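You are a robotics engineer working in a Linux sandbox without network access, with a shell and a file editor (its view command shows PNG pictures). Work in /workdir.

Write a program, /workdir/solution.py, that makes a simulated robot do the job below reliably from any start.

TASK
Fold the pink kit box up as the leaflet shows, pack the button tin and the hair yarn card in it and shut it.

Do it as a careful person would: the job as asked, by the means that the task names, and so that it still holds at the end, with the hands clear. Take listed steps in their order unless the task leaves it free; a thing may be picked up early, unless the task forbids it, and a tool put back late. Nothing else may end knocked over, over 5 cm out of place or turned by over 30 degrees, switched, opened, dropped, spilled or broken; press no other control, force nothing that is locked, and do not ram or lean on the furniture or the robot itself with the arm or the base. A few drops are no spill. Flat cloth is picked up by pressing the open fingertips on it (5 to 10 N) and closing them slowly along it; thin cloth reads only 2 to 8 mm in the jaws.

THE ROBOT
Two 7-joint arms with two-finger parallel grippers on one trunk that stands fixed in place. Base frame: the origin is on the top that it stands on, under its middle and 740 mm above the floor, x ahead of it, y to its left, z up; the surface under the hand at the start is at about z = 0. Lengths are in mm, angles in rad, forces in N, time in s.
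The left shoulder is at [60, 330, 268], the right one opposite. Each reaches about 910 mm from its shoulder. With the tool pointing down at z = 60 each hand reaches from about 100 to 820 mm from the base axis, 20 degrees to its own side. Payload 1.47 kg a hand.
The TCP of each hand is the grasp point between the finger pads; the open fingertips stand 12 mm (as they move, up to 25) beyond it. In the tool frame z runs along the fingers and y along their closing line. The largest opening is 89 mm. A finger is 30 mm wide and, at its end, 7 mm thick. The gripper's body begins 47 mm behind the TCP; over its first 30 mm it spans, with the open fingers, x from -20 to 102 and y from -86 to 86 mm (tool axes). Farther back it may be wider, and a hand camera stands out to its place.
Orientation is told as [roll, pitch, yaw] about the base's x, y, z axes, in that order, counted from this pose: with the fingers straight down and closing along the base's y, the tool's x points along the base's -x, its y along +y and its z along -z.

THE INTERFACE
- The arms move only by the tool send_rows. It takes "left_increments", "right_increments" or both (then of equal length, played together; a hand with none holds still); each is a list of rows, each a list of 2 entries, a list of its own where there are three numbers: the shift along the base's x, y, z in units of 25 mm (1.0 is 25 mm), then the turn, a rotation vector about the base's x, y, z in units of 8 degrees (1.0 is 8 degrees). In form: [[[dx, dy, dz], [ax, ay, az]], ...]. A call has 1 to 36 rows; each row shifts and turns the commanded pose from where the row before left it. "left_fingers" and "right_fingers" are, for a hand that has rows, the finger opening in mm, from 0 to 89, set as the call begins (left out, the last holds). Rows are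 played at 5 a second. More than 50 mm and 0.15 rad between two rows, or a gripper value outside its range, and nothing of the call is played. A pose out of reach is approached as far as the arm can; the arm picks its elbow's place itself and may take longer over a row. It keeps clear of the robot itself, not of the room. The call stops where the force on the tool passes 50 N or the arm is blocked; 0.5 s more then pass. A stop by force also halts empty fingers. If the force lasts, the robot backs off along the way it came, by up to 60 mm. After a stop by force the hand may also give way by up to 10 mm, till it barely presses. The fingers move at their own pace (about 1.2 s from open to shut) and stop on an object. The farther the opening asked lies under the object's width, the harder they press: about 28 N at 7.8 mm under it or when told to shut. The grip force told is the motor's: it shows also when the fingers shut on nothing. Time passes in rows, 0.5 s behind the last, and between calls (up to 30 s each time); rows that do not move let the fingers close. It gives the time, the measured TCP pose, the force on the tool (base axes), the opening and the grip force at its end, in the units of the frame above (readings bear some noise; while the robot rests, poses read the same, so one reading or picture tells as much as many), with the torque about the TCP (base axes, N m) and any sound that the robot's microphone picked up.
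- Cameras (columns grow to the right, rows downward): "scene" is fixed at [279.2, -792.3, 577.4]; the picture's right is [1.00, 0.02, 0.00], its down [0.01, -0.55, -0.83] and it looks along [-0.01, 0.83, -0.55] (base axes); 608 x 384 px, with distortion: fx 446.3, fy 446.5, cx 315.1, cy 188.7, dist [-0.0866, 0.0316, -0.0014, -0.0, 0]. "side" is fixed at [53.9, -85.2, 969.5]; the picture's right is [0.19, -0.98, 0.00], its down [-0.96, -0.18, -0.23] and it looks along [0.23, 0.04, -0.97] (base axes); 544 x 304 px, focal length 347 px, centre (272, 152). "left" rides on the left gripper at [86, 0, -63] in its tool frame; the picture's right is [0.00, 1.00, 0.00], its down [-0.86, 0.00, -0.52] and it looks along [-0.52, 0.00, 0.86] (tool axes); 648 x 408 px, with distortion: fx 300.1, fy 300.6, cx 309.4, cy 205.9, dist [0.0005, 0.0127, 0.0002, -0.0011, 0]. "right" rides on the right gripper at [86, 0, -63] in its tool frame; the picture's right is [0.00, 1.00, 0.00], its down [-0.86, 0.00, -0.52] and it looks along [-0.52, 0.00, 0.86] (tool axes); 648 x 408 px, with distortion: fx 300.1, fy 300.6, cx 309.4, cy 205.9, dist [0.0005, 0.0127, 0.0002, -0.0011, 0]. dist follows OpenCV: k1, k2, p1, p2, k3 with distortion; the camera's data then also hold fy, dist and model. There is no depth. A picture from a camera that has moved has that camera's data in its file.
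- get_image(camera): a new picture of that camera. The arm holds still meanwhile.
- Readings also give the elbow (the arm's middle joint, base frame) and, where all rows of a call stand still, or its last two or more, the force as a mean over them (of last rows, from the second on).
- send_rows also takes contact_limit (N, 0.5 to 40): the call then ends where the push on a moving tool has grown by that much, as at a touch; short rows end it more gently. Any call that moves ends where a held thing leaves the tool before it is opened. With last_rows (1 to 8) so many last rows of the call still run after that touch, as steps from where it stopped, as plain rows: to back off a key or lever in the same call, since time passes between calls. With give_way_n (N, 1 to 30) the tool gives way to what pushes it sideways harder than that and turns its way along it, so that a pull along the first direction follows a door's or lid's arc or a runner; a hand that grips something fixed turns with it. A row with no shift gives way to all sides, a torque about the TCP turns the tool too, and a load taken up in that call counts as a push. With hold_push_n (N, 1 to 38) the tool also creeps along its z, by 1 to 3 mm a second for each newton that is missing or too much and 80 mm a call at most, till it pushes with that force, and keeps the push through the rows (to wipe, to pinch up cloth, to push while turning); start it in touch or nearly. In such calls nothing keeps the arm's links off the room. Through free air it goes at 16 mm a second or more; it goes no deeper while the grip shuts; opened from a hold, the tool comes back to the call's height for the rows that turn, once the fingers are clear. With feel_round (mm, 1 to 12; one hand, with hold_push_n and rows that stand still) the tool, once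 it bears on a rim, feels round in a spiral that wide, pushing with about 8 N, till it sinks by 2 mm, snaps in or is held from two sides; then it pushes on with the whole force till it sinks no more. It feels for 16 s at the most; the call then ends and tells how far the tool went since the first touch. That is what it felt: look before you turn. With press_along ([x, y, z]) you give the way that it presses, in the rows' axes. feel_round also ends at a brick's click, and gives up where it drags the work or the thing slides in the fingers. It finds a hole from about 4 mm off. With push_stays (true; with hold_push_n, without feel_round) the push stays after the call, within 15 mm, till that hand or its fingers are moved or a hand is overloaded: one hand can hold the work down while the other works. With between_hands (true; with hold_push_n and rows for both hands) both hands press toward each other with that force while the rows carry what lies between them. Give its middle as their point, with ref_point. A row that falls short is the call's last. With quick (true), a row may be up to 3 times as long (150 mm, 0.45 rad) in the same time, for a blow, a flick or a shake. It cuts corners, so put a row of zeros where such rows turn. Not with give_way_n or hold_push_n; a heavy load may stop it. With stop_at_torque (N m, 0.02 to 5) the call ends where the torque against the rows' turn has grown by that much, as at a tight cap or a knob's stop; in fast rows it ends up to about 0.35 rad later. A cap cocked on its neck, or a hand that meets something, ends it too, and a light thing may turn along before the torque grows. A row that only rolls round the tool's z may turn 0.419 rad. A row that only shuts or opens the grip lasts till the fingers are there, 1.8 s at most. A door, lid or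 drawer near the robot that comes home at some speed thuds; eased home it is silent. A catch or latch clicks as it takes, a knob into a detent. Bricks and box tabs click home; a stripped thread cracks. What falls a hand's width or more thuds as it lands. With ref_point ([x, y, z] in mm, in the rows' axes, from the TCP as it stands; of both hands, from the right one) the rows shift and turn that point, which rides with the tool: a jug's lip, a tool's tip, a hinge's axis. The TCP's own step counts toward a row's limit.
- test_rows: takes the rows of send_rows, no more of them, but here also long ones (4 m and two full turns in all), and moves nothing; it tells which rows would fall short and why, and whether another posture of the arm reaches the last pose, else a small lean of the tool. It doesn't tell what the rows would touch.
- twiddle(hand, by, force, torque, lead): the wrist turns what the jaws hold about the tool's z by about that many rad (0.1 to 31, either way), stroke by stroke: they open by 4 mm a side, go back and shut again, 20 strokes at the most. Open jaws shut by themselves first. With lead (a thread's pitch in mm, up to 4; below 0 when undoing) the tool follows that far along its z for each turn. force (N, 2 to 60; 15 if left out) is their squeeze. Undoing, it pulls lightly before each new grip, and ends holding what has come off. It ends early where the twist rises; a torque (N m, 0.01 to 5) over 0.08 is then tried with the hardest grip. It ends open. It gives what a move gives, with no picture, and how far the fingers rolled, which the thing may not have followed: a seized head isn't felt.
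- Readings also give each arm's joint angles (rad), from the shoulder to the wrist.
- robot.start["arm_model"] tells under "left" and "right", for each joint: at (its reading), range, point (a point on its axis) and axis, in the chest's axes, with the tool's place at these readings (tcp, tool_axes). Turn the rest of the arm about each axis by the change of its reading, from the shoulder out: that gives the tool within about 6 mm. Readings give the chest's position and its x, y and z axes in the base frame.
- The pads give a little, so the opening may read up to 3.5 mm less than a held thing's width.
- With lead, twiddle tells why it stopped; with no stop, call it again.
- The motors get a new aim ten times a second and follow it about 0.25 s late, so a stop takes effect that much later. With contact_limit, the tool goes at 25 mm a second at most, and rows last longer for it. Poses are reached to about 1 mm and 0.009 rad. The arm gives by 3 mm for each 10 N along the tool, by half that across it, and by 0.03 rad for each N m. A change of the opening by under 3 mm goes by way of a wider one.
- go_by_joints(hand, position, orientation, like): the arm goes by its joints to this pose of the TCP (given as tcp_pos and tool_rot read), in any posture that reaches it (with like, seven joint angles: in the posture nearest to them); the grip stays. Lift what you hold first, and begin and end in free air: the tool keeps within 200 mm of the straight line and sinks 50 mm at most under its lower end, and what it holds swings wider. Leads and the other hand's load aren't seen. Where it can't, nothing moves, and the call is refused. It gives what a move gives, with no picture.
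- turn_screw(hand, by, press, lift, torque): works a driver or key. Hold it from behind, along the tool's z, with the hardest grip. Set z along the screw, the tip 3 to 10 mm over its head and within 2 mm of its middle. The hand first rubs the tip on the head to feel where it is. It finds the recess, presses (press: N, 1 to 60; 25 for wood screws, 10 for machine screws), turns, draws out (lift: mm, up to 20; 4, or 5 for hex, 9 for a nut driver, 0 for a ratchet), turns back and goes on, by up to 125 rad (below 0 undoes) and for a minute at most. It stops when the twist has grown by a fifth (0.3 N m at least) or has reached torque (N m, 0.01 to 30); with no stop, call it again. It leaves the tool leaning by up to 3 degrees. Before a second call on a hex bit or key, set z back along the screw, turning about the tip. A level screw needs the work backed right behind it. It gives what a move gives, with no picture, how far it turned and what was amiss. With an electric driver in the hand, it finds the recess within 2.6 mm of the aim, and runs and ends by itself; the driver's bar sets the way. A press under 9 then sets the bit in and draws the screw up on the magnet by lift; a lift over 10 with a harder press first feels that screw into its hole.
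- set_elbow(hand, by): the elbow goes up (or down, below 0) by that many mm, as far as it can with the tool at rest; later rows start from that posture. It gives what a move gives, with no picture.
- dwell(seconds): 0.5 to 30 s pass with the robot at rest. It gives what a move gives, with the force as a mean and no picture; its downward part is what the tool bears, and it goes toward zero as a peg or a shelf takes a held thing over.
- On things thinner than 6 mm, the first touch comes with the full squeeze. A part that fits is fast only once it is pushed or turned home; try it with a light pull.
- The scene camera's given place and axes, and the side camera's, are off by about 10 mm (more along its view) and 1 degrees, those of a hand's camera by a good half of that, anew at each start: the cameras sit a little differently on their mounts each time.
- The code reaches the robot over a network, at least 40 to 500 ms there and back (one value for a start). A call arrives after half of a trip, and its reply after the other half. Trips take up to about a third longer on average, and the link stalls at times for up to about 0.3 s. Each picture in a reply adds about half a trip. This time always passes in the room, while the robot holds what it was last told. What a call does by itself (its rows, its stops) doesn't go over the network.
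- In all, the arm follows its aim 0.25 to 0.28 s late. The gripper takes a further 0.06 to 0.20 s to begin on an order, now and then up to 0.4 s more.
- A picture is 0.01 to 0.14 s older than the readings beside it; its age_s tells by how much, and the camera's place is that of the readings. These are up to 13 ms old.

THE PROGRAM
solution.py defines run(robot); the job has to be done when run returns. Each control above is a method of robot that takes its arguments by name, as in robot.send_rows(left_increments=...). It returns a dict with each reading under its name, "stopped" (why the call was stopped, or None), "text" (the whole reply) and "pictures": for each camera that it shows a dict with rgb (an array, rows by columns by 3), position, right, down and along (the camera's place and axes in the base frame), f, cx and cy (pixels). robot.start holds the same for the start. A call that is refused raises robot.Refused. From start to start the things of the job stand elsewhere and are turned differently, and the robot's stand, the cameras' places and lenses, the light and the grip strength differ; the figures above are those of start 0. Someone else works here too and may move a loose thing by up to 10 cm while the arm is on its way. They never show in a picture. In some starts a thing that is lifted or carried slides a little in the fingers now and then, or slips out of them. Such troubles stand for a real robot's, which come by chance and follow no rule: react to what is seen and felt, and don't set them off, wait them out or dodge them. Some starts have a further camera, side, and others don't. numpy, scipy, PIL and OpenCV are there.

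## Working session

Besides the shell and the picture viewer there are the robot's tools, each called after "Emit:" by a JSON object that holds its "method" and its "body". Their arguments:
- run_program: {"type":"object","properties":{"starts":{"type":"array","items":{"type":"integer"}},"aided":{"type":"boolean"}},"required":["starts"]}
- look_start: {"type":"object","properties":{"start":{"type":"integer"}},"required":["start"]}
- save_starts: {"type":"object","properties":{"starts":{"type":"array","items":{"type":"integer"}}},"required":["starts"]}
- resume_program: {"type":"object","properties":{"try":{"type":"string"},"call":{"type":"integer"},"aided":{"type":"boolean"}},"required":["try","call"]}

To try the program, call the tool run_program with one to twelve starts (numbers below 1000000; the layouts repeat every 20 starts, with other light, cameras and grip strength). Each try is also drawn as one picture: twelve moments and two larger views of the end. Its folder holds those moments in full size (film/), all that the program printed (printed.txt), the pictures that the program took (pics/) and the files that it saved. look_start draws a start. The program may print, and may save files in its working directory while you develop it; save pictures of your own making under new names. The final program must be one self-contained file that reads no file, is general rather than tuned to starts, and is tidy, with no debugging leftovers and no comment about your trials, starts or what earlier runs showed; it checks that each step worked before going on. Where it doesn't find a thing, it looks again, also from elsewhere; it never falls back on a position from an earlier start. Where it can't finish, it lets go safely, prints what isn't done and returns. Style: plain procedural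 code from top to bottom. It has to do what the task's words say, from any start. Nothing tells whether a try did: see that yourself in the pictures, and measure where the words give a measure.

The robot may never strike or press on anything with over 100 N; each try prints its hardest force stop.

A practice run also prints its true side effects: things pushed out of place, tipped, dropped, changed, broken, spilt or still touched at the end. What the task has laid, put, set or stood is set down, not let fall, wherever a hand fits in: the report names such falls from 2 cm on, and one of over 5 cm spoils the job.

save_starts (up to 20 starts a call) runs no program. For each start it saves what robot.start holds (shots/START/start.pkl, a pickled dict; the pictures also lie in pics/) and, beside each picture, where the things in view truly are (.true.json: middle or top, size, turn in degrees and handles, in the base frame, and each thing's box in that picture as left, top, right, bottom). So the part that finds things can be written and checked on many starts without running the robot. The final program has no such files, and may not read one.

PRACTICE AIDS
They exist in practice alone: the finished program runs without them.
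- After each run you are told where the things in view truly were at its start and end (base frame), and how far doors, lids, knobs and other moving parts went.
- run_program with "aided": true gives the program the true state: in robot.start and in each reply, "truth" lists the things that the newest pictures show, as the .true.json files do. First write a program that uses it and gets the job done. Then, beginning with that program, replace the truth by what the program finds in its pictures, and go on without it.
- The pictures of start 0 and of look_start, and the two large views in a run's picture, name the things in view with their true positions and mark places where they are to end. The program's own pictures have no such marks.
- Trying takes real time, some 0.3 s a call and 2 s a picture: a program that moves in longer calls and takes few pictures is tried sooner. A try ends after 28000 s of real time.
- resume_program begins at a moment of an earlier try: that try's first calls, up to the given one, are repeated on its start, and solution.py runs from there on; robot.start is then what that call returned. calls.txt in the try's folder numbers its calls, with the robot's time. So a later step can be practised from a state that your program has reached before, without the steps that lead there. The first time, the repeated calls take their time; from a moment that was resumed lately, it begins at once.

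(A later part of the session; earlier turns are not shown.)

Emit:
{"method": "run_program", "body": {"starts": [17,7,19,21,22,23,24,26,29,30,34,38], "aided": true}}

```text
start 17: the program ran to its end; ended at 682 s after 343 calls; force stops 0; side effects: none; picture: runs/052_start17/film.png
truly, at the start (base frame, mm): pink kit box middle [224.0, -74.0, 2.0], turned 173.0 degrees; button tin middle [396.0, 79.0, 10.0], turned 34.0 degrees; pink kit box inside top [224.0, -76.0, 3.0], turned 173.0 degrees; hair yarn card middle [405.0, -143.0, 10.0], turned -67.0 degrees; kit box leaflet middle [572.0, -188.0, 133.0], turned -99.0 degrees; pink kit box left lid wing middle [289.0, -282.0, 2.0], turned to 0.0 degrees (shut 90.0, open 0.0); pink kit box left back ear middle [311.0, -185.0, 2.0], turned to 0.0 degrees (shut 90.0, open 0.0); pink kit box lid middle [200.0, -268.0, 2.0], turned to 0.0 degrees (shut 90.0, open 0.0); pink kit box lid flap middle [189.0, -357.0, 2.0], turned to 0.0 degrees (shut 90.0, open 0.0); white mast rod middle [393.0, 301.0, 53.0], turned -99.0 degrees; pink kit box left side middle [324.0, -86.0, 2.0], turned to -0.0 degrees (shut 90.0, open 0.0); pink kit box left front ear middle [336.0, 16.0, 2.0], turned to -0.0 degrees (shut 90.0, open 0.0); pink kit box back wall middle [212.0, -173.0, 2.0], turned to -0.0 degrees (shut 90.0, open 0.0); thumb nut middle [334.0, 220.0, 8.0], turned -99.0 degrees; thick mast rod middle [339.0, 310.0, 54.0], turned -99.0 degrees; thread stand leaflet middle [648.0, 418.0, 133.0], turned -99.0 degrees
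truly, at the end (base frame, mm): pink kit box middle [311.0, -104.0, 2.0], turned -179.0 degrees; button tin middle [581.0, 139.0, 10.0], turned 32.0 degrees; pink kit box inside top [311.0, -106.0, 3.0], turned -179.0 degrees; hair yarn card middle [479.0, 131.0, 10.0], turned -180.0 degrees; white mast rod middle [393.0, 301.0, 53.0], turned -99.0 degrees; thick mast rod middle [339.0, 310.0, 54.0], turned -99.0 degrees; thumb nut middle [334.0, 220.0, 8.0], turned -99.0 degrees; thread stand leaflet middle [647.0, 420.0, 133.0], turned -99.0 degrees; spool pin middle [284.0, 319.0, 40.0], turned -99.0 degrees; pin block middle [294.0, 317.0, 10.0], turned -99.0 degrees; kit box leaflet middle [572.0, -188.0, 133.0], turned -99.0 degrees; spool pin middle [240.0, 326.0, 40.0], turned -99.0 degrees; pink kit box left lid wing middle [403.0, -301.0, 2.0], turned to 0.0 degrees (shut 90.0, open 0.0); pink kit box left front ear middle [405.0, -8.0, 26.0], turned to -41.7 degrees (shut 90.0, open 0.0); pink kit box inner wall middle [309.0, 50.0, 2.0], turned to -0.0 degrees (shut 90.0, open 0.0); pink kit box lid flap middle [315.0, -389.0, 2.0], turned to -0.0 degrees (shut 90.0, open 0.0)
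truly, parts that move: pink kit box left lid wing turns from 90 (shut) to 0 (open) degrees: 0 at the start, 0 to 0 on the way, 0 at the end; pink kit box left back ear turns from 90 (shut) to 0 (open) degrees: 0 at the start, -78.9 to 0 on the way, -41.7 at the end; pink kit box lid turns from 90 (shut) to 0 (open) degrees: 0 at the start, -0.2 to 0.1 on the way, -0.1 at the end; pink kit box lid flap turns from 90 (shut) to 0 (open) degrees: 0 at the start, 0 to 0 on the way, -0 at the end; pink kit box left side turns from 90 (shut) to 0 (open) degrees: -0 at the start, -0 to 161.8 on the way, 92.3 at the end; pink kit box left front ear turns from 90 (shut) to 0 (open) degrees: -0 at the start, -78.9 to -0 on the way, -41.7 at the end; pink kit box back wall turns from 90 (shut) to 0 (open) degrees: -0 at the start, -0.1 to 0.2 on the way, 0.1 at the end; pink kit box inner wall turns from 90 (shut) to 0 (open) degrees: 0 at the start, 0 to 0 on the way, -0 at the end
Setback: the right hand was stopped: stopped in row 4 (right hand): the force on the tool changed by as much as was asked; the commanded pose now lies on the row's line, as far along as the tool got
Setback: the right hand was stopped: stopped in row 5 (right hand): the force on the tool changed by as much as was asked; the commanded pose now lies on the row's line, as far along as the tool got
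Setback: the right hand was stopped: stopped in row 4 (right hand): the force on the tool changed by as much as was asked; the commanded pose now lies on the row's line, as far along as the tool got
Setback: the left hand was stopped: stopped in row 4 (left hand): the force on the tool changed by as much as was asked; the commanded pose now lies on the row's line, as far along as the tool got
Setback: the left hand was stopped: stopped in row 4 (left hand): the force on the tool changed by as much as was asked; the commanded pose now lies on the row's line, as far along as the tool got
Setback: the left hand was stopped: stopped in row 5 (left hand): the force on the tool changed by as much as was asked; the commanded pose now lies on the row's line, as far along as the tool got
Setback: the left hand was stopped: stopped in row 5 (left hand): the force on the tool changed by as much as was asked; the commanded pose now lies on the row's line, as far along as the tool got
Setback: the left hand was stopped: stopped in row 4 (left hand): the force on the tool changed by as much as was asked; the commanded pose now lies on the row's line, as far along as the tool got
Stopped: the near side does not stay up. Not done: fold the sides, fold the ears, lock the front wall, fold the wings and the flap, raise the back wall, pack the tin and the yarn card, shut the lid.

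start 7: the program ran to its end; ended at 595 s after 254 calls; force stops 0; side effects: none; picture: runs/052_start7/film.png
truly, at the start (base frame, mm): pink kit box middle [283.0, -113.0, 2.0], turned 166.0 degrees; button tin middle [521.0, 6.0, 10.0], turned 100.0 degrees; pink kit box inside top [283.0, -114.0, 3.0], turned 166.0 degrees; hair yarn card middle [473.0, -210.0, 10.0], turned -64.0 degrees; kit box leaflet middle [678.0, -223.0, 133.0], turned -99.0 degrees; pink kit box inner wall middle [322.0, 36.0, 2.0], turned to 0.0 degrees (shut 90.0, open 0.0); pink kit box wall top middle [315.0, 11.0, 2.0], turned to -0.0 degrees (shut 90.0, open 0.0); pink kit box left lid wing middle [321.0, -327.0, 2.0], turned to 0.0 degrees (shut 90.0, open 0.0); pink kit box left front ear middle [406.0, -38.0, 2.0], turned to -0.0 degrees (shut 90.0, open 0.0); thumb nut middle [440.0, 184.0, 8.0], turned -99.0 degrees; pink kit box front wall middle [308.0, -15.0, 2.0], turned to -0.0 degrees (shut 90.0, open 0.0); thread guide ring middle [315.0, 189.0, 6.0], turned -99.0 degrees; pink kit box left back ear middle [355.0, -234.0, 2.0], turned to 0.0 degrees (shut 90.0, open 0.0); thick mast rod middle [445.0, 275.0, 54.0], turned -99.0 degrees; spool pin middle [390.0, 283.0, 40.0], turned -99.0 degrees; white mast rod middle [499.0, 266.0, 53.0], turned -99.0 degrees
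truly, at the end (base frame, mm): pink kit box middle [311.0, -103.0, 2.0], turned -179.0 degrees; button tin middle [521.0, 6.0, 10.0], turned 100.0 degrees; pink kit box inside top [311.0, -104.0, 3.0], turned -179.0 degrees; hair yarn card middle [568.0, 91.0, 10.0], turned 0.0 degrees; thick mast rod middle [445.0, 275.0, 54.0], turned -99.0 degrees; white mast rod middle [499.0, 266.0, 53.0], turned -99.0 degrees; spool pin middle [390.0, 283.0, 40.0], turned -99.0 degrees; thumb nut middle [440.0, 184.0, 8.0], turned -99.0 degrees; spool pin middle [346.0, 290.0, 40.0], turned -99.0 degrees; pin block middle [400.0, 282.0, 10.0], turned -99.0 degrees; spool pin middle [301.0, 297.0, 40.0], turned -99.0 degrees; thread guide ring middle [315.0, 189.0, 6.0], turned -99.0 degrees; thread stand base middle [395.0, 439.0, 14.0], turned -99.0 degrees; kit box leaflet middle [678.0, -223.0, 133.0], turned -99.0 degrees; pink kit box left lid wing middle [403.0, -300.0, 2.0], turned to 0.0 degrees (shut 90.0, open 0.0); pink kit box left front ear middle [403.0, -5.0, 25.0], turned to -36.7 degrees (shut 90.0, open 0.0)
truly, parts that move: pink kit box inner wall turns from 90 (shut) to 0 (open) degrees: 0 at the start, 0 to 0 on the way, -0 at the end; pink kit box wall top turns from 90 (shut) to 0 (open) degrees: -0 at the start, -0 to -0 on the way, -0 at the end; pink kit box left lid wing turns from 90 (shut) to 0 (open) degrees: 0 at the start, 0 to 0 on the way, 0 at the end; pink kit box left front ear turns from 90 (shut) to 0 (open) degrees: -0 at the start, -72.6 to -0 on the way, -36.7 at the end; pink kit box front wall turns from 90 (shut) to 0 (open) degrees: -0 at the start, -0 to 0.1 on the way, 0 at the end; pink kit box left back ear turns from 90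 (shut) to 0 (open) degrees: 0 at the start, -72.6 to 0 on the way, -36.7 at the end; pink kit box right front ear turns from 90 (shut) to 0 (open) degrees: -0 at the start, -9.3 to 0.1 on the way, -0.5 at the end; pink kit box left side turns from 90 (shut) to 0 (open) degrees: -0 at the start, -0 to 159.1 on the way, 90.8 at the end
Setback: the left hand was stopped: stopped in row 5 (left hand): the force on the tool changed by as much as was asked; the commanded pose now lies on the row's line, as far along as the tool got
Setback: the left hand was stopped: stopped in row 5 (left hand): the force on the tool changed by as much as was asked; the commanded pose now lies on the row's line, as far along as the tool got
Setback: the left hand was stopped: stopped in row 4 (left hand): the force on the tool changed by as much as was asked; the commanded pose now lies on the row's line, as far along as the tool got
Setback: the left hand was stopped: stopped in row 5 (left hand): the force on the tool changed by as much as was asked; the commanded pose now lies on the row's line, as far along as the tool got
Setback: the left hand was stopped: stopped in row 4 (left hand): the force on the tool changed by as much as was asked; the commanded pose now lies on the row's line, as far along as the tool got
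Stopped: the near side does not stay up. Not done: fold the sides, fold the ears, lock the front wall, fold the wings and the flap, raise the back wall, pack the tin and the yarn card, shut the lid.

start 19: the program ran to its end; ended at 523 s after 275 calls; force stops 0; side effects: none; picture: runs/052_start19/film.png
truly, at the start (base frame, mm): pink kit box middle [245.0, -42.0, 2.0], turned -165.0 degrees; button tin middle [398.0, 97.0, 10.0], turned 24.0 degrees; pink kit box inside top [246.0, -44.0, 3.0], turned -165.0 degrees; hair yarn card middle [428.0, -116.0, 10.0], turned -99.0 degrees; kit box leaflet middle [607.0, -152.0, 133.0], turned -99.0 degrees; pink kit box left lid wing middle [382.0, -212.0, 2.0], turned to 0.0 degrees (shut 90.0, open 0.0); pink kit box left back ear middle [367.0, -114.0, 2.0], turned to 0.0 degrees (shut 90.0, open 0.0); pink kit box lid middle [294.0, -231.0, 2.0], turned to 0.0 degrees (shut 90.0, open 0.0); thumb nut middle [370.0, 255.0, 8.0], turned -99.0 degrees; pink kit box left front ear middle [316.0, 82.0, 2.0], turned to -0.0 degrees (shut 90.0, open 0.0); thick mast rod middle [374.0, 345.0, 54.0], turned -99.0 degrees; pink kit box lid flap middle [317.0, -319.0, 2.0], turned to 0.0 degrees (shut 90.0, open 0.0); pink kit box back wall middle [270.0, -139.0, 2.0], turned to -0.0 degrees (shut 90.0, open 0.0); white mast rod middle [428.0, 337.0, 53.0], turned -99.0 degrees; spool pin middle [320.0, 354.0, 40.0], turned -99.0 degrees; thread guide ring middle [244.0, 260.0, 6.0], turned -99.0 degrees
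truly, at the end (base frame, mm): pink kit box middle [311.0, -103.0, 2.0], turned -179.0 degrees; button tin middle [385.0, 168.0, 10.0], turned 25.0 degrees; pink kit box inside top [311.0, -105.0, 3.0], turned -179.0 degrees; hair yarn card middle [484.0, 153.0, 10.0], turned -180.0 degrees; white mast rod middle [428.0, 337.0, 53.0], turned -99.0 degrees; thick mast rod middle [374.0, 345.0, 54.0], turned -99.0 degrees; thumb nut middle [370.0, 255.0, 8.0], turned -99.0 degrees; spool pin middle [320.0, 354.0, 40.0], turned -99.0 degrees; pin block middle [329.0, 352.0, 10.0], turned -99.0 degrees; spool pin middle [275.0, 361.0, 40.0], turned -99.0 degrees; thread stand leaflet middle [683.0, 453.0, 133.0], turned -99.0 degrees; pink kit box left lid wing middle [405.0, -299.0, 2.0], turned to 0.0 degrees (shut 90.0, open 0.0); pink kit box left front ear middle [402.0, -4.0, 24.0], turned to -34.7 degrees (shut 90.0, open 0.0); thread guide ring middle [244.0, 260.0, 6.0], turned -99.0 degrees; kit box leaflet middle [607.0, -152.0, 133.0], turned -99.0 degrees; spool pin middle [231.0, 368.0, 40.0], turned -99.0 degrees
truly, parts that move: pink kit box left lid wing turns from 90 (shut) to 0 (open) degrees: 0 at the start, 0 to 0 on the way, 0 at the end; pink kit box left back ear turns from 90 (shut) to 0 (open) degrees: 0 at the start, -72.6 to 0.1 on the way, -34.7 at the end; pink kit box lid turns from 90 (shut) to 0 (open) degrees: 0 at the start, -0.2 to 0 on the way, -0 at the end; pink kit box left front ear turns from 90 (shut) to 0 (open) degrees: -0 at the start, -72.7 to -0 on the way, -34.7 at the end; pink kit box lid flap turns from 90 (shut) to 0 (open) degrees: 0 at the start, 0 to 0 on the way, -0 at the end; pink kit box back wall turns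 from 90 (shut) to 0 (open) degrees: -0 at the start, -0 to 0.4 on the way, 0 at the end; pink kit box left side turns from 90 (shut) to 0 (open) degrees: -0 at the start, -0 to 159.2 on the way, 87.9 at the end; pink kit box front wall turns from 90 (shut) to 0 (open) degrees: -0 at the start, -0 to 0.1 on the way, 0 at the end
Setback: the left hand was stopped: stopped in row 5 (left hand): the force on the tool changed by as much as was asked; the commanded pose now lies on the row's line, as far along as the tool got
Setback: the left hand was stopped: stopped in row 4 (left hand): the force on the tool changed by as much as was asked; the commanded pose now lies on the row's line, as far along as the tool got
Setback: the left hand was stopped: stopped in row 5 (left hand): the force on the tool changed by as much as was asked; the commanded pose now lies on the row's line, as far along as the tool got
Setback: the left hand was stopped: stopped in row 4 (left hand): the force on the tool changed by as much as was asked; the commanded pose now lies on the row's line, as far along as the tool got
Setback: the left hand was stopped: stopped in row 4 (left hand): the force on the tool changed by as much as was asked; the commanded pose now lies on the row's line, as far along as the tool got
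Stopped: the near side does not stay up. Not done: fold the sides, fold the ears, lock the front wall, fold the wings and the flap, raise the back wall, pack the tin and the yarn card, shut the lid.

start 21: the program ran to its end; ended at 1621 s after 724 calls; force stops 0; side effects: none; picture: runs/052_start21/film.png
truly, at the start (base frame, mm): pink kit box middle [259.0, -133.0, 2.0], turned -178.0 degrees; button tin middle [468.0, -77.0, 10.0], turned -124.0 degrees; pink kit box inside top [259.0, -135.0, 3.0], turned -178.0 degrees; hair yarn card middle [438.0, -265.0, 10.0], turned -79.0 degrees; pink kit box left front ear middle [356.0, -28.0, 2.0], turned to -0.0 degrees (shut 90.0, open 0.0); thumb nut middle [405.0, 149.0, 8.0], turned -99.0 degrees; white mast rod middle [464.0, 231.0, 53.0], turned -99.0 degrees; thick mast rod middle [409.0, 239.0, 54.0], turned -99.0 degrees; pink kit box left side middle [359.0, -130.0, 2.0], turned to -0.0 degrees (shut 90.0, open 0.0); kit box leaflet middle [643.0, -252.0, 133.0], turned -98.0 degrees; pink kit box left lid wing middle [355.0, -329.0, 2.0], turned to 0.0 degrees (shut 90.0, open 0.0); pink kit box wall top middle [255.0, -6.0, 2.0], turned to -0.0 degrees (shut 90.0, open 0.0); pink kit box inner wall middle [254.0, 20.0, 2.0], turned to 0.0 degrees (shut 90.0, open 0.0); pink kit box front wall middle [256.0, -33.0, 2.0], turned to -0.0 degrees (shut 90.0, open 0.0); spool pin middle [355.0, 248.0, 40.0], turned -99.0 degrees; pink kit box lid flap middle [267.0, -419.0, 2.0], turned to 0.0 degrees (shut 90.0, open 0.0)
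truly, at the end (base frame, mm): pink kit box middle [340.0, -36.0, 2.0], turned -171.0 degrees; button tin middle [304.0, -45.0, 13.0], turned -115.0 degrees; pink kit box inside top [340.0, -38.0, 3.0], turned -171.0 degrees; hair yarn card middle [361.0, -39.0, 13.0], turned 99.0 degrees; white mast rod middle [464.0, 231.0, 53.0], turned -99.0 degrees; thick mast rod middle [409.0, 239.0, 54.0], turned -99.0 degrees; spool pin middle [355.0, 248.0, 40.0], turned -99.0 degrees; pin block middle [365.0, 246.0, 10.0], turned -99.0 degrees; thumb nut middle [405.0, 149.0, 8.0], turned -99.0 degrees; spool pin middle [310.0, 255.0, 40.0], turned -99.0 degrees; kit box leaflet middle [643.0, -252.0, 133.0], turned -98.0 degrees; spool pin middle [266.0, 262.0, 40.0], turned -99.0 degrees; thread stand leaflet middle [719.0, 347.0, 133.0], turned -99.0 degrees; pink kit box left front ear middle [375.0, 43.0, 25.0], turned to 89.6 degrees (shut 90.0, open 0.0); pink kit box wall top middle [328.0, 36.0, 49.0], turned to 80.7 degrees (shut 90.0, open 0.0); thread guide ring middle [279.0, 154.0, 6.0], turned -99.0 degrees
truly, parts that move: pink kit box left front ear turns from 90 (shut) to 0 (open) degrees: -0 at the start, -71.9 to 161.9 on the way, 89.6 at the end; pink kit box left side turns from 90 (shut) to 0 (open) degrees: -0 at the start, -0 to 158.9 on the way, 90 at the end; pink kit box left lid wing turns from 90 (shut) to 0 (open) degrees: 0 at the start, 0 to 156.4 on the way, 87.8 at the end; pink kit box wall top turns from 90 (shut) to 0 (open) degrees: -0 at the start, -1 to 89.3 on the way, 80.7 at the end; pink kit box inner wall turns from 90 (shut) to 0 (open) degrees: 0 at the start, 0 to 134.8 on the way, 98.3 at the end; pink kit box front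 wall turns from 90 (shut) to 0 (open) degrees: -0 at the start, -0.1 to 90.7 on the way, 89.5 at the end; pink kit box lid flap turns from 90 (shut) to 0 (open) degrees: 0 at the start, 0 to 136.5 on the way, 85.9 at the end; pink kit box right front ear turns from 90 (shut) to 0 (open) degrees: -0 at the start, -78.9 to 159.4 on the way, 89.6 at the end
Setback: the left hand was stopped: stopped in row 4 (left hand): the force on the tool changed by as much as was asked; the commanded pose now lies on the row's line, as far along as the tool got
Setback: the left hand was stopped: stopped in row 3 (left hand): the force on the tool changed by as much as was asked; the commanded pose now lies on the row's line, as far along as the tool got
Setback: the left hand was stopped: stopped in row 5 (left hand): the force on the tool changed by as much as was asked; the commanded pose now lies on the row's line, as far along as the tool got
Setback: the left hand was stopped: stopped in row 3 (left hand): the force on the tool changed by as much as was asked; the commanded pose now lies on the row's line, as far along as the tool got
The box is folded, packed and shut.

start 22: the program ran to its end; ended at 1501 s after 721 calls; force stops 0; side effects: none; picture: runs/052_start22/film.png
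truly, at the start (base frame, mm): pink kit box middle [285.0, -44.0, 2.0], turned -166.0 degrees; button tin middle [530.0, 62.0, 10.0], turned 52.0 degrees; pink kit box inside top [285.0, -46.0, 3.0], turned -166.0 degrees; hair yarn card middle [492.0, -146.0, 10.0], turned -65.0 degrees; kit box leaflet middle [678.0, -152.0, 133.0], turned -99.0 degrees; pink kit box left front ear middle [356.0, 80.0, 2.0], turned to -0.0 degrees (shut 90.0, open 0.0); pink kit box left lid wing middle [421.0, -214.0, 2.0], turned to 0.0 degrees (shut 90.0, open 0.0); pink kit box left side middle [382.0, -20.0, 2.0], turned to -0.0 degrees (shut 90.0, open 0.0); pink kit box front wall middle [260.0, 53.0, 2.0], turned to -0.0 degrees (shut 90.0, open 0.0); pink kit box wall top middle [253.0, 79.0, 2.0], turned to -0.0 degrees (shut 90.0, open 0.0); pink kit box inner wall middle [247.0, 104.0, 2.0], turned to 0.0 degrees (shut 90.0, open 0.0); pink kit box lid flap middle [356.0, -321.0, 2.0], turned to 0.0 degrees (shut 90.0, open 0.0); thumb nut middle [440.0, 255.0, 8.0], turned -99.0 degrees; thread guide ring middle [315.0, 260.0, 6.0], turned -99.0 degrees; pink kit box left back ear middle [407.0, -116.0, 2.0], turned to 0.0 degrees (shut 90.0, open 0.0); pink kit box lid middle [334.0, -234.0, 2.0], turned to 0.0 degrees (shut 90.0, open 0.0)
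truly, at the end (base frame, mm): pink kit box middle [338.0, -37.0, 2.0], turned -171.0 degrees; button tin middle [309.0, -44.0, 13.0], turned 60.0 degrees; pink kit box inside top [338.0, -38.0, 3.0], turned -171.0 degrees; hair yarn card middle [362.0, -38.0, 13.0], turned 99.0 degrees; white mast rod middle [499.0, 337.0, 53.0], turned -99.0 degrees; thick mast rod middle [445.0, 345.0, 54.0], turned -99.0 degrees; thumb nut middle [440.0, 255.0, 8.0], turned -99.0 degrees; spool pin middle [390.0, 354.0, 40.0], turned -99.0 degrees; spool pin middle [346.0, 361.0, 40.0], turned -99.0 degrees; pin block middle [400.0, 352.0, 10.0], turned -99.0 degrees; thread guide ring middle [315.0, 260.0, 6.0], turned -99.0 degrees; spool pin middle [301.0, 368.0, 40.0], turned -99.0 degrees; pink kit box left front ear middle [372.0, 43.0, 25.0], turned to 89.6 degrees (shut 90.0, open 0.0); pink kit box wall top middle [326.0, 36.0, 49.0], turned to 76.9 degrees (shut 90.0, open 0.0); pink kit box front wall middle [325.0, 39.0, 25.0], turned to 89.6 degrees (shut 90.0, open 0.0); pink kit box inner wall middle [326.0, 32.0, 27.0], turned to 102.0 degrees (shut 90.0, open 0.0)
truly, parts that move: pink kit box left front ear turns from 90 (shut) to 0 (open) degrees: -0 at the start, -74.2 to 159.7 on the way, 89.6 at the end; pink kit box left lid wing turns from 90 (shut) to 0 (open) degrees: 0 at the start, 0 to 154.5 on the way, 87.7 at the end; pink kit box left side turns from 90 (shut) to 0 (open) degrees: -0 at the start, -0 to 159.6 on the way, 89.5 at the end; pink kit box front wall turns from 90 (shut) to 0 (open) degrees: -0 at the start, -0.1 to 90.6 on the way, 89.6 at the end; pink kit box wall top turns from 90 (shut) to 0 (open) degrees: -0 at the start,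 -1 to 85.6 on the way, 76.9 at the end; pink kit box inner wall turns from 90 (shut) to 0 (open) degrees: 0 at the start, 0 to 130.3 on the way, 102 at the end; pink kit box lid flap turns from 90 (shut) to 0 (open) degrees: 0 at the start, 0 to 133.5 on the way, 86.3 at the end; pink kit box left back ear turns from 90 (shut) to 0 (open) degrees: 0 at the start, -74.2 to 160.1 on the way, 89.4 at the end
Setback: the left hand was stopped: stopped in row 4 (left hand): the force on the tool changed by as much as was asked; the commanded pose now lies on the row's line, as far along as the tool got
Setback: the left hand was stopped: stopped in row 3 (left hand): the force on the tool changed by as much as was asked; the commanded pose now lies on the row's line, as far along as the tool got
Setback: the left hand was stopped: stopped in row 3 (left hand): the force on the tool changed by as much as was asked; the commanded pose now lies on the row's line, as far along as the tool got
Setback: the left hand was stopped: stopped in row 4 (left hand): the force on the tool changed by as much as was asked; the commanded pose now lies on the row's line, as far along as the tool got
The box is folded, packed and shut.

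start 23: the program ran to its end; ended at 458 s after 209 calls; force stops 0; side effects: none; picture: runs/052_start23/film.png
truly, at the start (base frame, mm): pink kit box middle [173.0, -74.0, 2.0], turned 148.0 degrees; button tin middle [429.0, 6.0, 10.0], turned -98.0 degrees; pink kit box inside top [172.0, -76.0, 3.0], turned 148.0 degrees; hair yarn card middle [323.0, -167.0, 10.0], turned -125.0 degrees; pink kit box left front ear middle [313.0, -41.0, 2.0], turned to -0.0 degrees (shut 90.0, open 0.0); pink kit box inner wall middle [255.0, 56.0, 2.0], turned to 0.0 degrees (shut 90.0, open 0.0); pink kit box wall top middle [241.0, 33.0, 2.0], turned to -0.0 degrees (shut 90.0, open 0.0); pink kit box front wall middle [227.0, 11.0, 2.0], turned to -0.0 degrees (shut 90.0, open 0.0); thumb nut middle [334.0, 220.0, 8.0], turned -99.0 degrees; kit box leaflet middle [572.0, -188.0, 133.0], turned -99.0 degrees; white mast rod middle [393.0, 301.0, 53.0], turned -99.0 degrees; pink kit box left side middle [258.0, -128.0, 2.0], turned to -0.0 degrees (shut 90.0, open 0.0); thick mast rod middle [339.0, 310.0, 54.0], turned -99.0 degrees; pink kit box right front ear middle [144.0, 66.0, 2.0], turned to -0.0 degrees (shut 90.0, open 0.0); thread guide ring middle [208.0, 224.0, 6.0], turned -99.0 degrees; pink kit box left back ear middle [205.0, -212.0, 2.0], turned to 0.0 degrees (shut 90.0, open 0.0)
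truly, at the end (base frame, mm): pink kit box middle [176.0, -84.0, 2.0], turned 148.0 degrees; button tin middle [559.0, 138.0, 10.0], turned -98.0 degrees; pink kit box inside top [175.0, -86.0, 3.0], turned 148.0 degrees; hair yarn card middle [458.0, 126.0, 10.0], turned -180.0 degrees; white mast rod middle [393.0, 301.0, 53.0], turned -99.0 degrees; thick mast rod middle [339.0, 310.0, 54.0], turned -99.0 degrees; thumb nut middle [334.0, 220.0, 8.0], turned -99.0 degrees; thread stand leaflet middle [648.0, 418.0, 133.0], turned -99.0 degrees; spool pin middle [284.0, 319.0, 40.0], turned -99.0 degrees; kit box leaflet middle [572.0, -188.0, 133.0], turned -99.0 degrees; pin block middle [294.0, 317.0, 10.0], turned -99.0 degrees; spool pin middle [240.0, 326.0, 40.0], turned -99.0 degrees; spool pin middle [195.0, 333.0, 40.0], turned -99.0 degrees; thread guide ring middle [208.0, 224.0, 6.0], turned -99.0 degrees; pink kit box inner wall middle [258.0, 46.0, 2.0], turned to -0.0 degrees (shut 90.0, open 0.0); thread stand base middle [289.0, 475.0, 14.0], turned -99.0 degrees
truly, parts that move: pink kit box left front ear turns from 90 (shut) to 0 (open) degrees: -0 at the start, -10.2 to -0 on the way, -0.3 at the end; pink kit box inner wall turns from 90 (shut) to 0 (open) degrees: 0 at the start, 0 to 0 on the way, -0 at the end; pink kit box wall top turns from 90 (shut) to 0 (open) degrees: -0 at the start, -0 to -0 on the way, -0 at the end; pink kit box front wall turns from 90 (shut) to 0 (open) degrees: -0 at the start, -0 to 0.1 on the way, 0.1 at the end; pink kit box left side turns from 90 (shut) to 0 (open) degrees: -0 at the start, -0 to 138.8 on the way, 80.2 at the end; pink kit box right front ear turns from 90 (shut) to 0 (open) degrees: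 -0 at the start, -0 to -0 on the way, 0 at the end; pink kit box left back ear turns from 90 (shut) to 0 (open) degrees: 0 at the start, -10.1 to 0 on the way, -0.3 at the end; pink kit box left lid wing turns from 90 (shut) to 0 (open) degrees: 0 at the start, 0 to 0 on the way, -0 at the end
Setback: the right hand was stopped: stopped in row 4 (right hand): the force on the tool changed by as much as was asked; the commanded pose now lies on the row's line, as far along as the tool got
Setback: the right hand was stopped: stopped in row 4 (right hand): the force on the tool changed by as much as was asked; the commanded pose now lies on the row's line, as far along as the tool got
Setback: the right hand was stopped: stopped in row 4 (right hand): the force on the tool changed by as much as was asked; the commanded pose now lies on the row's line, as far along as the tool got
Setback: the right hand was stopped: stopped in row 4 (right hand): the force on the tool changed by as much as was asked; the commanded pose now lies on the row's line, as far along as the tool got
Setback: the right hand was stopped: stopped in row 4 (right hand): the force on the tool changed by as much as was asked; the commanded pose now lies on the row's line, as far along as the tool got
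Stopped: the far side does not stay up. Not done: fold the sides, fold the ears, lock the front wall, fold the wings and the flap, raise the back wall, pack the tin and the yarn card, shut the lid.

start 24: the program ran to its end; ended at 586 s after 269 calls; force stops 0; side effects: none; picture: runs/052_start24/film.png
truly, at the start (base frame, mm): pink kit box middle [281.0, -170.0, 2.0], turned 146.0 degrees; button tin middle [481.0, -16.0, 10.0], turned -95.0 degrees; pink kit box inside top [280.0, -171.0, 3.0], turned 146.0 degrees; hair yarn card middle [463.0, -220.0, 10.0], turned -112.0 degrees; pink kit box inner wall middle [366.0, -42.0, 2.0], turned to 0.0 degrees (shut 90.0, open 0.0); pink kit box left front ear middle [421.0, -140.0, 2.0], turned to -0.0 degrees (shut 90.0, open 0.0); pink kit box wall top middle [351.0, -64.0, 2.0], turned to -0.0 degrees (shut 90.0, open 0.0); kit box leaflet middle [678.0, -223.0, 133.0], turned -99.0 degrees; thumb nut middle [440.0, 184.0, 8.0], turned -99.0 degrees; pink kit box front wall middle [336.0, -86.0, 2.0], turned to -0.0 degrees (shut 90.0, open 0.0); pink kit box left back ear middle [308.0, -308.0, 2.0], turned to 0.0 degrees (shut 90.0, open 0.0); white mast rod middle [499.0, 266.0, 53.0], turned -99.0 degrees; pink kit box left lid wing middle [245.0, -384.0, 2.0], turned to 0.0 degrees (shut 90.0, open 0.0); thick mast rod middle [445.0, 275.0, 54.0], turned -99.0 degrees; bead doll leaflet middle [423.0, -750.0, 133.0], turned -99.0 degrees; doll wig middle [185.0, -505.0, 17.0], turned -124.0 degrees
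truly, at the end (base frame, mm): pink kit box middle [308.0, -102.0, 2.0], turned -180.0 degrees; button tin middle [500.0, -26.0, 10.0], turned -96.0 degrees; pink kit box inside top [308.0, -103.0, 3.0], turned -180.0 degrees; hair yarn card middle [537.0, 67.0, 10.0], turned 0.0 degrees; thick mast rod middle [445.0, 275.0, 54.0], turned -99.0 degrees; white mast rod middle [499.0, 266.0, 53.0], turned -99.0 degrees; spool pin middle [390.0, 283.0, 40.0], turned -99.0 degrees; thumb nut middle [440.0, 184.0, 8.0], turned -99.0 degrees; pin block middle [400.0, 282.0, 10.0], turned -99.0 degrees; thread guide ring middle [315.0, 189.0, 6.0], turned -99.0 degrees; thread stand base middle [395.0, 439.0, 14.0], turned -99.0 degrees; kit box leaflet middle [678.0, -223.0, 133.0], turned -99.0 degrees; pink kit box left lid wing middle [400.0, -299.0, 2.0], turned to 0.0 degrees (shut 90.0, open 0.0); pink kit box left front ear middle [402.0, -5.0, 25.0], turned to -37.0 degrees (shut 90.0, open 0.0); thread stand leaflet middle [754.0, 382.0, 133.0], turned -99.0 degrees; pink kit box inner wall middle [307.0, 52.0, 2.0], turned to -0.0 degrees (shut 90.0, open 0.0)
truly, parts that move: pink kit box inner wall turns from 90 (shut) to 0 (open) degrees: 0 at the start, 0 to 0 on the way, -0 at the end; pink kit box left front ear turns from 90 (shut) to 0 (open) degrees: -0 at the start, -73.1 to -0 on the way, -37 at the end; pink kit box wall top turns from 90 (shut) to 0 (open) degrees: -0 at the start, -0 to -0 on the way, -0 at the end; pink kit box front wall turns from 90 (shut) to 0 (open) degrees: -0 at the start, -0 to -0 on the way, 0 at the end; pink kit box left back ear turns from 90 (shut) to 0 (open) degrees: 0 at the start, -73 to 0.1 on the way, -37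 at the end; pink kit box left lid wing turns from 90 (shut) to 0 (open) degrees: 0 at the start, 0 to 0 on the way, 0 at the end; pink kit box right front ear turns from 90 (shut) to 0 (open) degrees: -0 at the start, -10 to -0 on the way, -0.8 at the end; pink kit box right side turns from 90 (shut) to 0 (open) degrees: -0 at the start, -0 to 138.7 on the way, 79.8 at the end
Setback: the left hand was stopped: stopped in row 4 (left hand): the force on the tool changed by as much as was asked; the commanded pose now lies on the row's line, as far along as the tool got
Setback: the left hand was stopped: stopped in row 4 (left hand): the force on the tool changed by as much as was asked; the commanded pose now lies on the row's line, as far along as the tool got
Setback: the left hand was stopped: stopped in row 4 (left hand): the force on the tool changed by as much as was asked; the commanded pose now lies on the row's line, as far along as the tool got
Setback: the left hand was stopped: stopped in row 4 (left hand): the force on the tool changed by as much as was asked; the commanded pose now lies on the row's line, as far along as the tool got
Setback: the left hand was stopped: stopped in row 4 (left hand): the force on the tool changed by as much as was asked; the commanded pose now lies on the row's line, as far along as the tool got
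Stopped: the near side does not stay up. Not done: fold the sides, fold the ears, lock the front wall, fold the wings and the flap, raise the back wall, pack the tin and the yarn card, shut the lid.

start 26: the program ran to its end; ended at 819 s after 354 calls; force stops 0; side effects: none; picture: runs/052_start26/film.png
truly, at the start (base frame, mm): pink kit box middle [256.0, 39.0, 2.0], turned 137.0 degrees; button tin middle [434.0, 7.0, 10.0], turned -99.0 degrees; pink kit box inside top [255.0, 38.0, 3.0], turned 137.0 degrees; hair yarn card middle [344.0, -187.0, 10.0], turned -75.0 degrees; kit box leaflet middle [607.0, -152.0, 133.0], turned -99.0 degrees; pink kit box left side middle [330.0, -29.0, 2.0], turned to -0.0 degrees (shut 90.0, open 0.0); pink kit box left back ear middle [262.0, -102.0, 2.0], turned to 0.0 degrees (shut 90.0, open 0.0); pink kit box left front ear middle [399.0, 46.0, 2.0], turned to -0.0 degrees (shut 90.0, open 0.0); pink kit box inner wall middle [361.0, 152.0, 2.0], turned to 0.0 degrees (shut 90.0, open 0.0); pink kit box wall top middle [343.0, 132.0, 2.0], turned to -0.0 degrees (shut 90.0, open 0.0); pink kit box front wall middle [324.0, 113.0, 2.0], turned to -0.0 degrees (shut 90.0, open 0.0); thumb nut middle [370.0, 255.0, 8.0], turned -99.0 degrees; thick mast rod middle [374.0, 345.0, 54.0], turned -99.0 degrees; white mast rod middle [428.0, 337.0, 53.0], turned -99.0 degrees; pink kit box left lid wing middle [187.0, -168.0, 2.0], turned to 0.0 degrees (shut 90.0, open 0.0); pink kit box right front ear middle [252.0, 182.0, 2.0], turned to -0.0 degrees (shut 90.0, open 0.0)
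truly, at the end (base frame, mm): pink kit box middle [312.0, -104.0, 2.0], turned -179.0 degrees; button tin middle [607.0, 177.0, 10.0], turned -99.0 degrees; pink kit box inside top [312.0, -106.0, 3.0], turned -179.0 degrees; hair yarn card middle [506.0, 170.0, 10.0], turned 180.0 degrees; white mast rod middle [428.0, 337.0, 53.0], turned -99.0 degrees; thick mast rod middle [374.0, 345.0, 54.0], turned -99.0 degrees; thumb nut middle [370.0, 255.0, 8.0], turned -99.0 degrees; spool pin middle [320.0, 354.0, 40.0], turned -99.0 degrees; pin block middle [329.0, 352.0, 10.0], turned -99.0 degrees; spool pin middle [275.0, 361.0, 40.0], turned -99.0 degrees; thread stand leaflet middle [683.0, 458.0, 133.0], turned -99.0 degrees; pink kit box left lid wing middle [405.0, -301.0, 2.0], turned to 0.0 degrees (shut 90.0, open 0.0); pink kit box left front ear middle [399.0, -2.0, 24.0], turned to -21.4 degrees (shut 90.0, open 0.0); thread guide ring middle [244.0, 260.0, 6.0], turned -99.0 degrees; spool pin middle [231.0, 368.0, 40.0], turned -99.0 degrees; kit box leaflet middle [607.0, -152.0, 133.0], turned -99.0 degrees
truly, parts that move: pink kit box left side turns from 90 (shut) to 0 (open) degrees: -0 at the start, -0 to 149.9 on the way, 86.9 at the end; pink kit box left back ear turns from 90 (shut) to 0 (open) degrees: 0 at the start, -44.3 to 0 on the way, -21.5 at the end; pink kit box left front ear turns from 90 (shut) to 0 (open) degrees: -0 at the start, -44.3 to -0 on the way, -21.4 at the end; pink kit box inner wall turns from 90 (shut) to 0 (open) degrees: 0 at the start, 0 to 0 on the way, -0 at the end; pink kit box wall top turns from 90 (shut) to 0 (open) degrees: -0 at the start, -0 to -0 on the way, -0 at the end; pink kit box front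 wall turns from 90 (shut) to 0 (open) degrees: -0 at the start, -0 to 0.1 on the way, 0 at the end; pink kit box left lid wing turns from 90 (shut) to 0 (open) degrees: 0 at the start, 0 to 0 on the way, 0 at the end; pink kit box right front ear turns from 90 (shut) to 0 (open) degrees: -0 at the start, -6.7 to -0 on the way, -0.9 at the end
Setback: the right hand was stopped: stopped in row 5 (right hand): the force on the tool changed by as much as was asked; the commanded pose now lies on the row's line, as far along as the tool got
Setback: the right hand was stopped: stopped in row 3 (right hand): the force on the tool changed by as much as was asked; the commanded pose now lies on the row's line, as far along as the tool got
Setback: the right hand was stopped: stopped in row 3 (right hand): the force on the tool changed by as much as was asked; the commanded pose now lies on the row's line, as far along as the tool got
Setback: the right hand was stopped: stopped in row 3 (right hand): the force on the tool changed by as much as was asked; the commanded pose now lies on the row's line, as far along as the tool got
Setback: the right hand was stopped: stopped in row 3 (right hand): the force on the tool changed by as much as was asked; the commanded pose now lies on the row's line, as far along as the tool got
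Setback: the left hand was stopped: stopped in row 4 (left hand): the force on the tool changed by as much as was asked; the commanded pose now lies on the row's line, as far along as the tool got
Setback: the left hand was stopped: stopped in row 4 (left hand): the force on the tool changed by as much as was asked; the commanded pose now lies on the row's line, as far along as the tool got
Setback: the left hand was stopped: stopped in row 4 (left hand): the force on the tool changed by as much as was asked; the commanded pose now lies on the row's line, as far along as the tool got
Setback: the left hand was stopped: stopped in row 4 (left hand): the force on the tool changed by as much as was asked; the commanded pose now lies on the row's line, as far along as the tool got
Setback: the left hand was stopped: stopped in row 4 (left hand): the force on the tool changed by as much as was asked; the commanded pose now lies on the row's line, as far along as the tool got
Stopped: the near side does not stay up. Not done: fold the sides, fold the ears, lock the front wall, fold the wings and the flap, raise the back wall, pack the tin and the yarn card, shut the lid.

start 29: the program ran to its end; ended at 1296 s after 664 calls; force stops 0; side effects: none; picture: runs/052_start29/film.png
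truly, at the start (base frame, mm): pink kit box middle [330.0, 5.0, 2.0], turned 153.0 degrees; button tin middle [525.0, 47.0, 10.0], turned 41.0 degrees; pink kit box inside top [329.0, 4.0, 3.0], turned 153.0 degrees; hair yarn card middle [482.0, -101.0, 10.0], turned -108.0 degrees; thick mast rod middle [445.0, 345.0, 54.0], turned -99.0 degrees; thumb nut middle [440.0, 255.0, 8.0], turned -99.0 degrees; white mast rod middle [499.0, 337.0, 53.0], turned -99.0 degrees; spool pin middle [390.0, 354.0, 40.0], turned -99.0 degrees; pink kit box inner wall middle [400.0, 142.0, 2.0], turned to 0.0 degrees (shut 90.0, open 0.0); spool pin middle [346.0, 361.0, 40.0], turned -99.0 degrees; pink kit box wall top middle [388.0, 119.0, 2.0], turned to -0.0 degrees (shut 90.0, open 0.0); thread guide ring middle [315.0, 260.0, 6.0], turned -99.0 degrees; pink kit box front wall middle [375.0, 95.0, 2.0], turned to -0.0 degrees (shut 90.0, open 0.0); pin block middle [400.0, 352.0, 10.0], turned -99.0 degrees; pink kit box left back ear middle [374.0, -129.0, 2.0], turned to 0.0 degrees (shut 90.0, open 0.0); pink kit box right front ear middle [287.0, 142.0, 2.0], turned to -0.0 degrees (shut 90.0, open 0.0)
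truly, at the end (base frame, mm): pink kit box middle [339.0, -35.0, 2.0], turned -171.0 degrees; button tin middle [308.0, -42.0, 13.0], turned 50.0 degrees; pink kit box inside top [339.0, -36.0, 3.0], turned -171.0 degrees; hair yarn card middle [360.0, -35.0, 13.0], turned -81.0 degrees; white mast rod middle [499.0, 337.0, 53.0], turned -99.0 degrees; thick mast rod middle [445.0, 345.0, 54.0], turned -99.0 degrees; thumb nut middle [440.0, 255.0, 8.0], turned -99.0 degrees; spool pin middle [390.0, 354.0, 40.0], turned -99.0 degrees; spool pin middle [346.0, 361.0, 40.0], turned -99.0 degrees; pin block middle [400.0, 352.0, 10.0], turned -99.0 degrees; thread guide ring middle [315.0, 260.0, 6.0], turned -99.0 degrees; pink kit box left front ear middle [374.0, 45.0, 25.0], turned to 89.6 degrees (shut 90.0, open 0.0); pink kit box wall top middle [327.0, 38.0, 49.0], turned to 75.5 degrees (shut 90.0, open 0.0); pink kit box front wall middle [326.0, 41.0, 25.0], turned to 89.6 degrees (shut 90.0, open 0.0); pink kit box inner wall middle [327.0, 34.0, 27.0], turned to 103.4 degrees (shut 90.0, open 0.0); pink kit box lid flap middle [328.0, 30.0, 28.0], turned to 86.3 degrees (shut 90.0, open 0.0)
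truly, parts that move: pink kit box inner wall turns from 90 (shut) to 0 (open) degrees: 0 at the start, 0 to 124.7 on the way, 103.4 at the end; pink kit box wall top turns from 90 (shut) to 0 (open) degrees: -0 at the start, -1 to 83.1 on the way, 75.5 at the end; pink kit box front wall turns from 90 (shut) to 0 (open) degrees: -0 at the start, -0.1 to 90.6 on the way, 89.6 at the end; pink kit box left back ear turns from 90 (shut) to 0 (open) degrees: 0 at the start, -71.4 to 160.2 on the way, 89.4 at the end; pink kit box right front ear turns from 90 (shut) to 0 (open) degrees: -0 at the start, -73.4 to 161.1 on the way, 89.6 at the end; pink kit box left front ear turns from 90 (shut) to 0 (open) degrees: -0 at the start, -71.4 to 158.6 on the way, 89.6 at the end; pink kit box right side turns from 90 (shut) to 0 (open) degrees: -0 at the start, -0 to 159.6 on the way, 89.5 at the end; pink kit box left side turns from 90 (shut) to 0 (open) degrees: -0 at the start, -0 to 158.5 on the way, 89.5 at the end
The box is folded, packed and shut.

start 30: the program ran to its end; ended at 1349 s after 701 calls; force stops 0; side effects: none; picture: runs/052_start30/film.png
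truly, at the start (base frame, mm): pink kit box middle [185.0, -101.0, 2.0], turned -170.0 degrees; button tin middle [390.0, 6.0, 10.0], turned -73.0 degrees; pink kit box inside top [185.0, -103.0, 3.0], turned -170.0 degrees; hair yarn card middle [396.0, -154.0, 10.0], turned -131.0 degrees; white mast rod middle [393.0, 301.0, 53.0], turned -99.0 degrees; pink kit box left front ear middle [266.0, 17.0, 2.0], turned to -0.0 degrees (shut 90.0, open 0.0); kit box leaflet middle [572.0, -188.0, 133.0], turned -99.0 degrees; thick mast rod middle [339.0, 310.0, 54.0], turned -99.0 degrees; pink kit box left side middle [284.0, -84.0, 2.0], turned to -0.0 degrees (shut 90.0, open 0.0); pink kit box left lid wing middle [308.0, -281.0, 2.0], turned to 0.0 degrees (shut 90.0, open 0.0); pink kit box lid flap middle [234.0, -382.0, 2.0], turned to 0.0 degrees (shut 90.0, open 0.0); thread guide ring middle [208.0, 224.0, 6.0], turned -99.0 degrees; pin block middle [294.0, 317.0, 10.0], turned -99.0 degrees; bead doll leaflet middle [317.0, -714.0, 133.0], turned -99.0 degrees; pink kit box wall top middle [163.0, 24.0, 2.0], turned to -0.0 degrees (shut 90.0, open 0.0); pink kit box front wall middle [168.0, -2.0, 2.0], turned to -0.0 degrees (shut 90.0, open 0.0)
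truly, at the end (base frame, mm): pink kit box middle [337.0, -39.0, 2.0], turned -171.0 degrees; hair yarn card middle [361.0, -39.0, 13.0], turned -81.0 degrees; thick mast rod middle [339.0, 310.0, 54.0], turned -99.0 degrees; thumb nut middle [334.0, 220.0, 8.0], turned -99.0 degrees; thread stand leaflet middle [649.0, 418.0, 133.0], turned -99.0 degrees; pin block middle [294.0, 317.0, 10.0], turned -99.0 degrees; pink kit box left front ear middle [372.0, 41.0, 25.0], turned to 89.6 degrees (shut 90.0, open 0.0); kit box leaflet middle [572.0, -188.0, 133.0], turned -99.0 degrees; pink kit box wall top middle [325.0, 34.0, 49.0], turned to 81.2 degrees (shut 90.0, open 0.0); pink kit box front wall middle [325.0, 37.0, 25.0], turned to 89.5 degrees (shut 90.0, open 0.0); pink kit box inner wall middle [326.0, 30.0, 26.0], turned to 97.8 degrees (shut 90.0, open 0.0); pink kit box lid flap middle [327.0, 26.0, 24.0], turned to 85.1 degrees (shut 90.0, open 0.0); pink kit box left side middle [413.0, -26.0, 25.0], turned to 89.6 degrees (shut 90.0, open 0.0); pink kit box left lid wing middle [409.0, -32.0, 28.0], turned to 90.4 degrees (shut 90.0, open 0.0); thread guide ring middle [208.0, 224.0, 6.0], turned -99.0 degrees; pink kit box right front ear middle [279.0, 26.0, 25.0], turned to 89.6 degrees (shut 90.0, open 0.0)
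truly, parts that move: pink kit box left front ear turns from 90 (shut) to 0 (open) degrees: -0 at the start, -75.5 to 160.1 on the way, 89.6 at the end; pink kit box left side turns from 90 (shut) to 0 (open) degrees: -0 at the start, -0 to 160.2 on the way, 89.6 at the end; pink kit box left lid wing turns from 90 (shut) to 0 (open) degrees: 0 at the start, 0 to 157.4 on the way, 90.4 at the end; pink kit box lid flap turns from 90 (shut) to 0 (open) degrees: 0 at the start, 0 to 134.5 on the way, 85.1 at the end; pink kit box wall top turns from 90 (shut) to 0 (open) degrees: -0 at the start, -1 to 90.1 on the way, 81.2 at the end; pink kit box front wall turns from 90 (shut) to 0 (open) degrees: -0 at the start, -0.1 to 90.6 on the way, 89.5 at the end; pink kit box lid turns from 90 (shut) to 0 (open) degrees: 0 at the start, -1 to 94.7 on the way, 94.6 at the end; pink kit box left back ear turns from 90 (shut) to 0 (open) degrees: 0 at the start, -75.5 to 160.1 on the way, 89.4 at the end
Setback: the button tin is not in the fingers
The box is folded, packed and shut.

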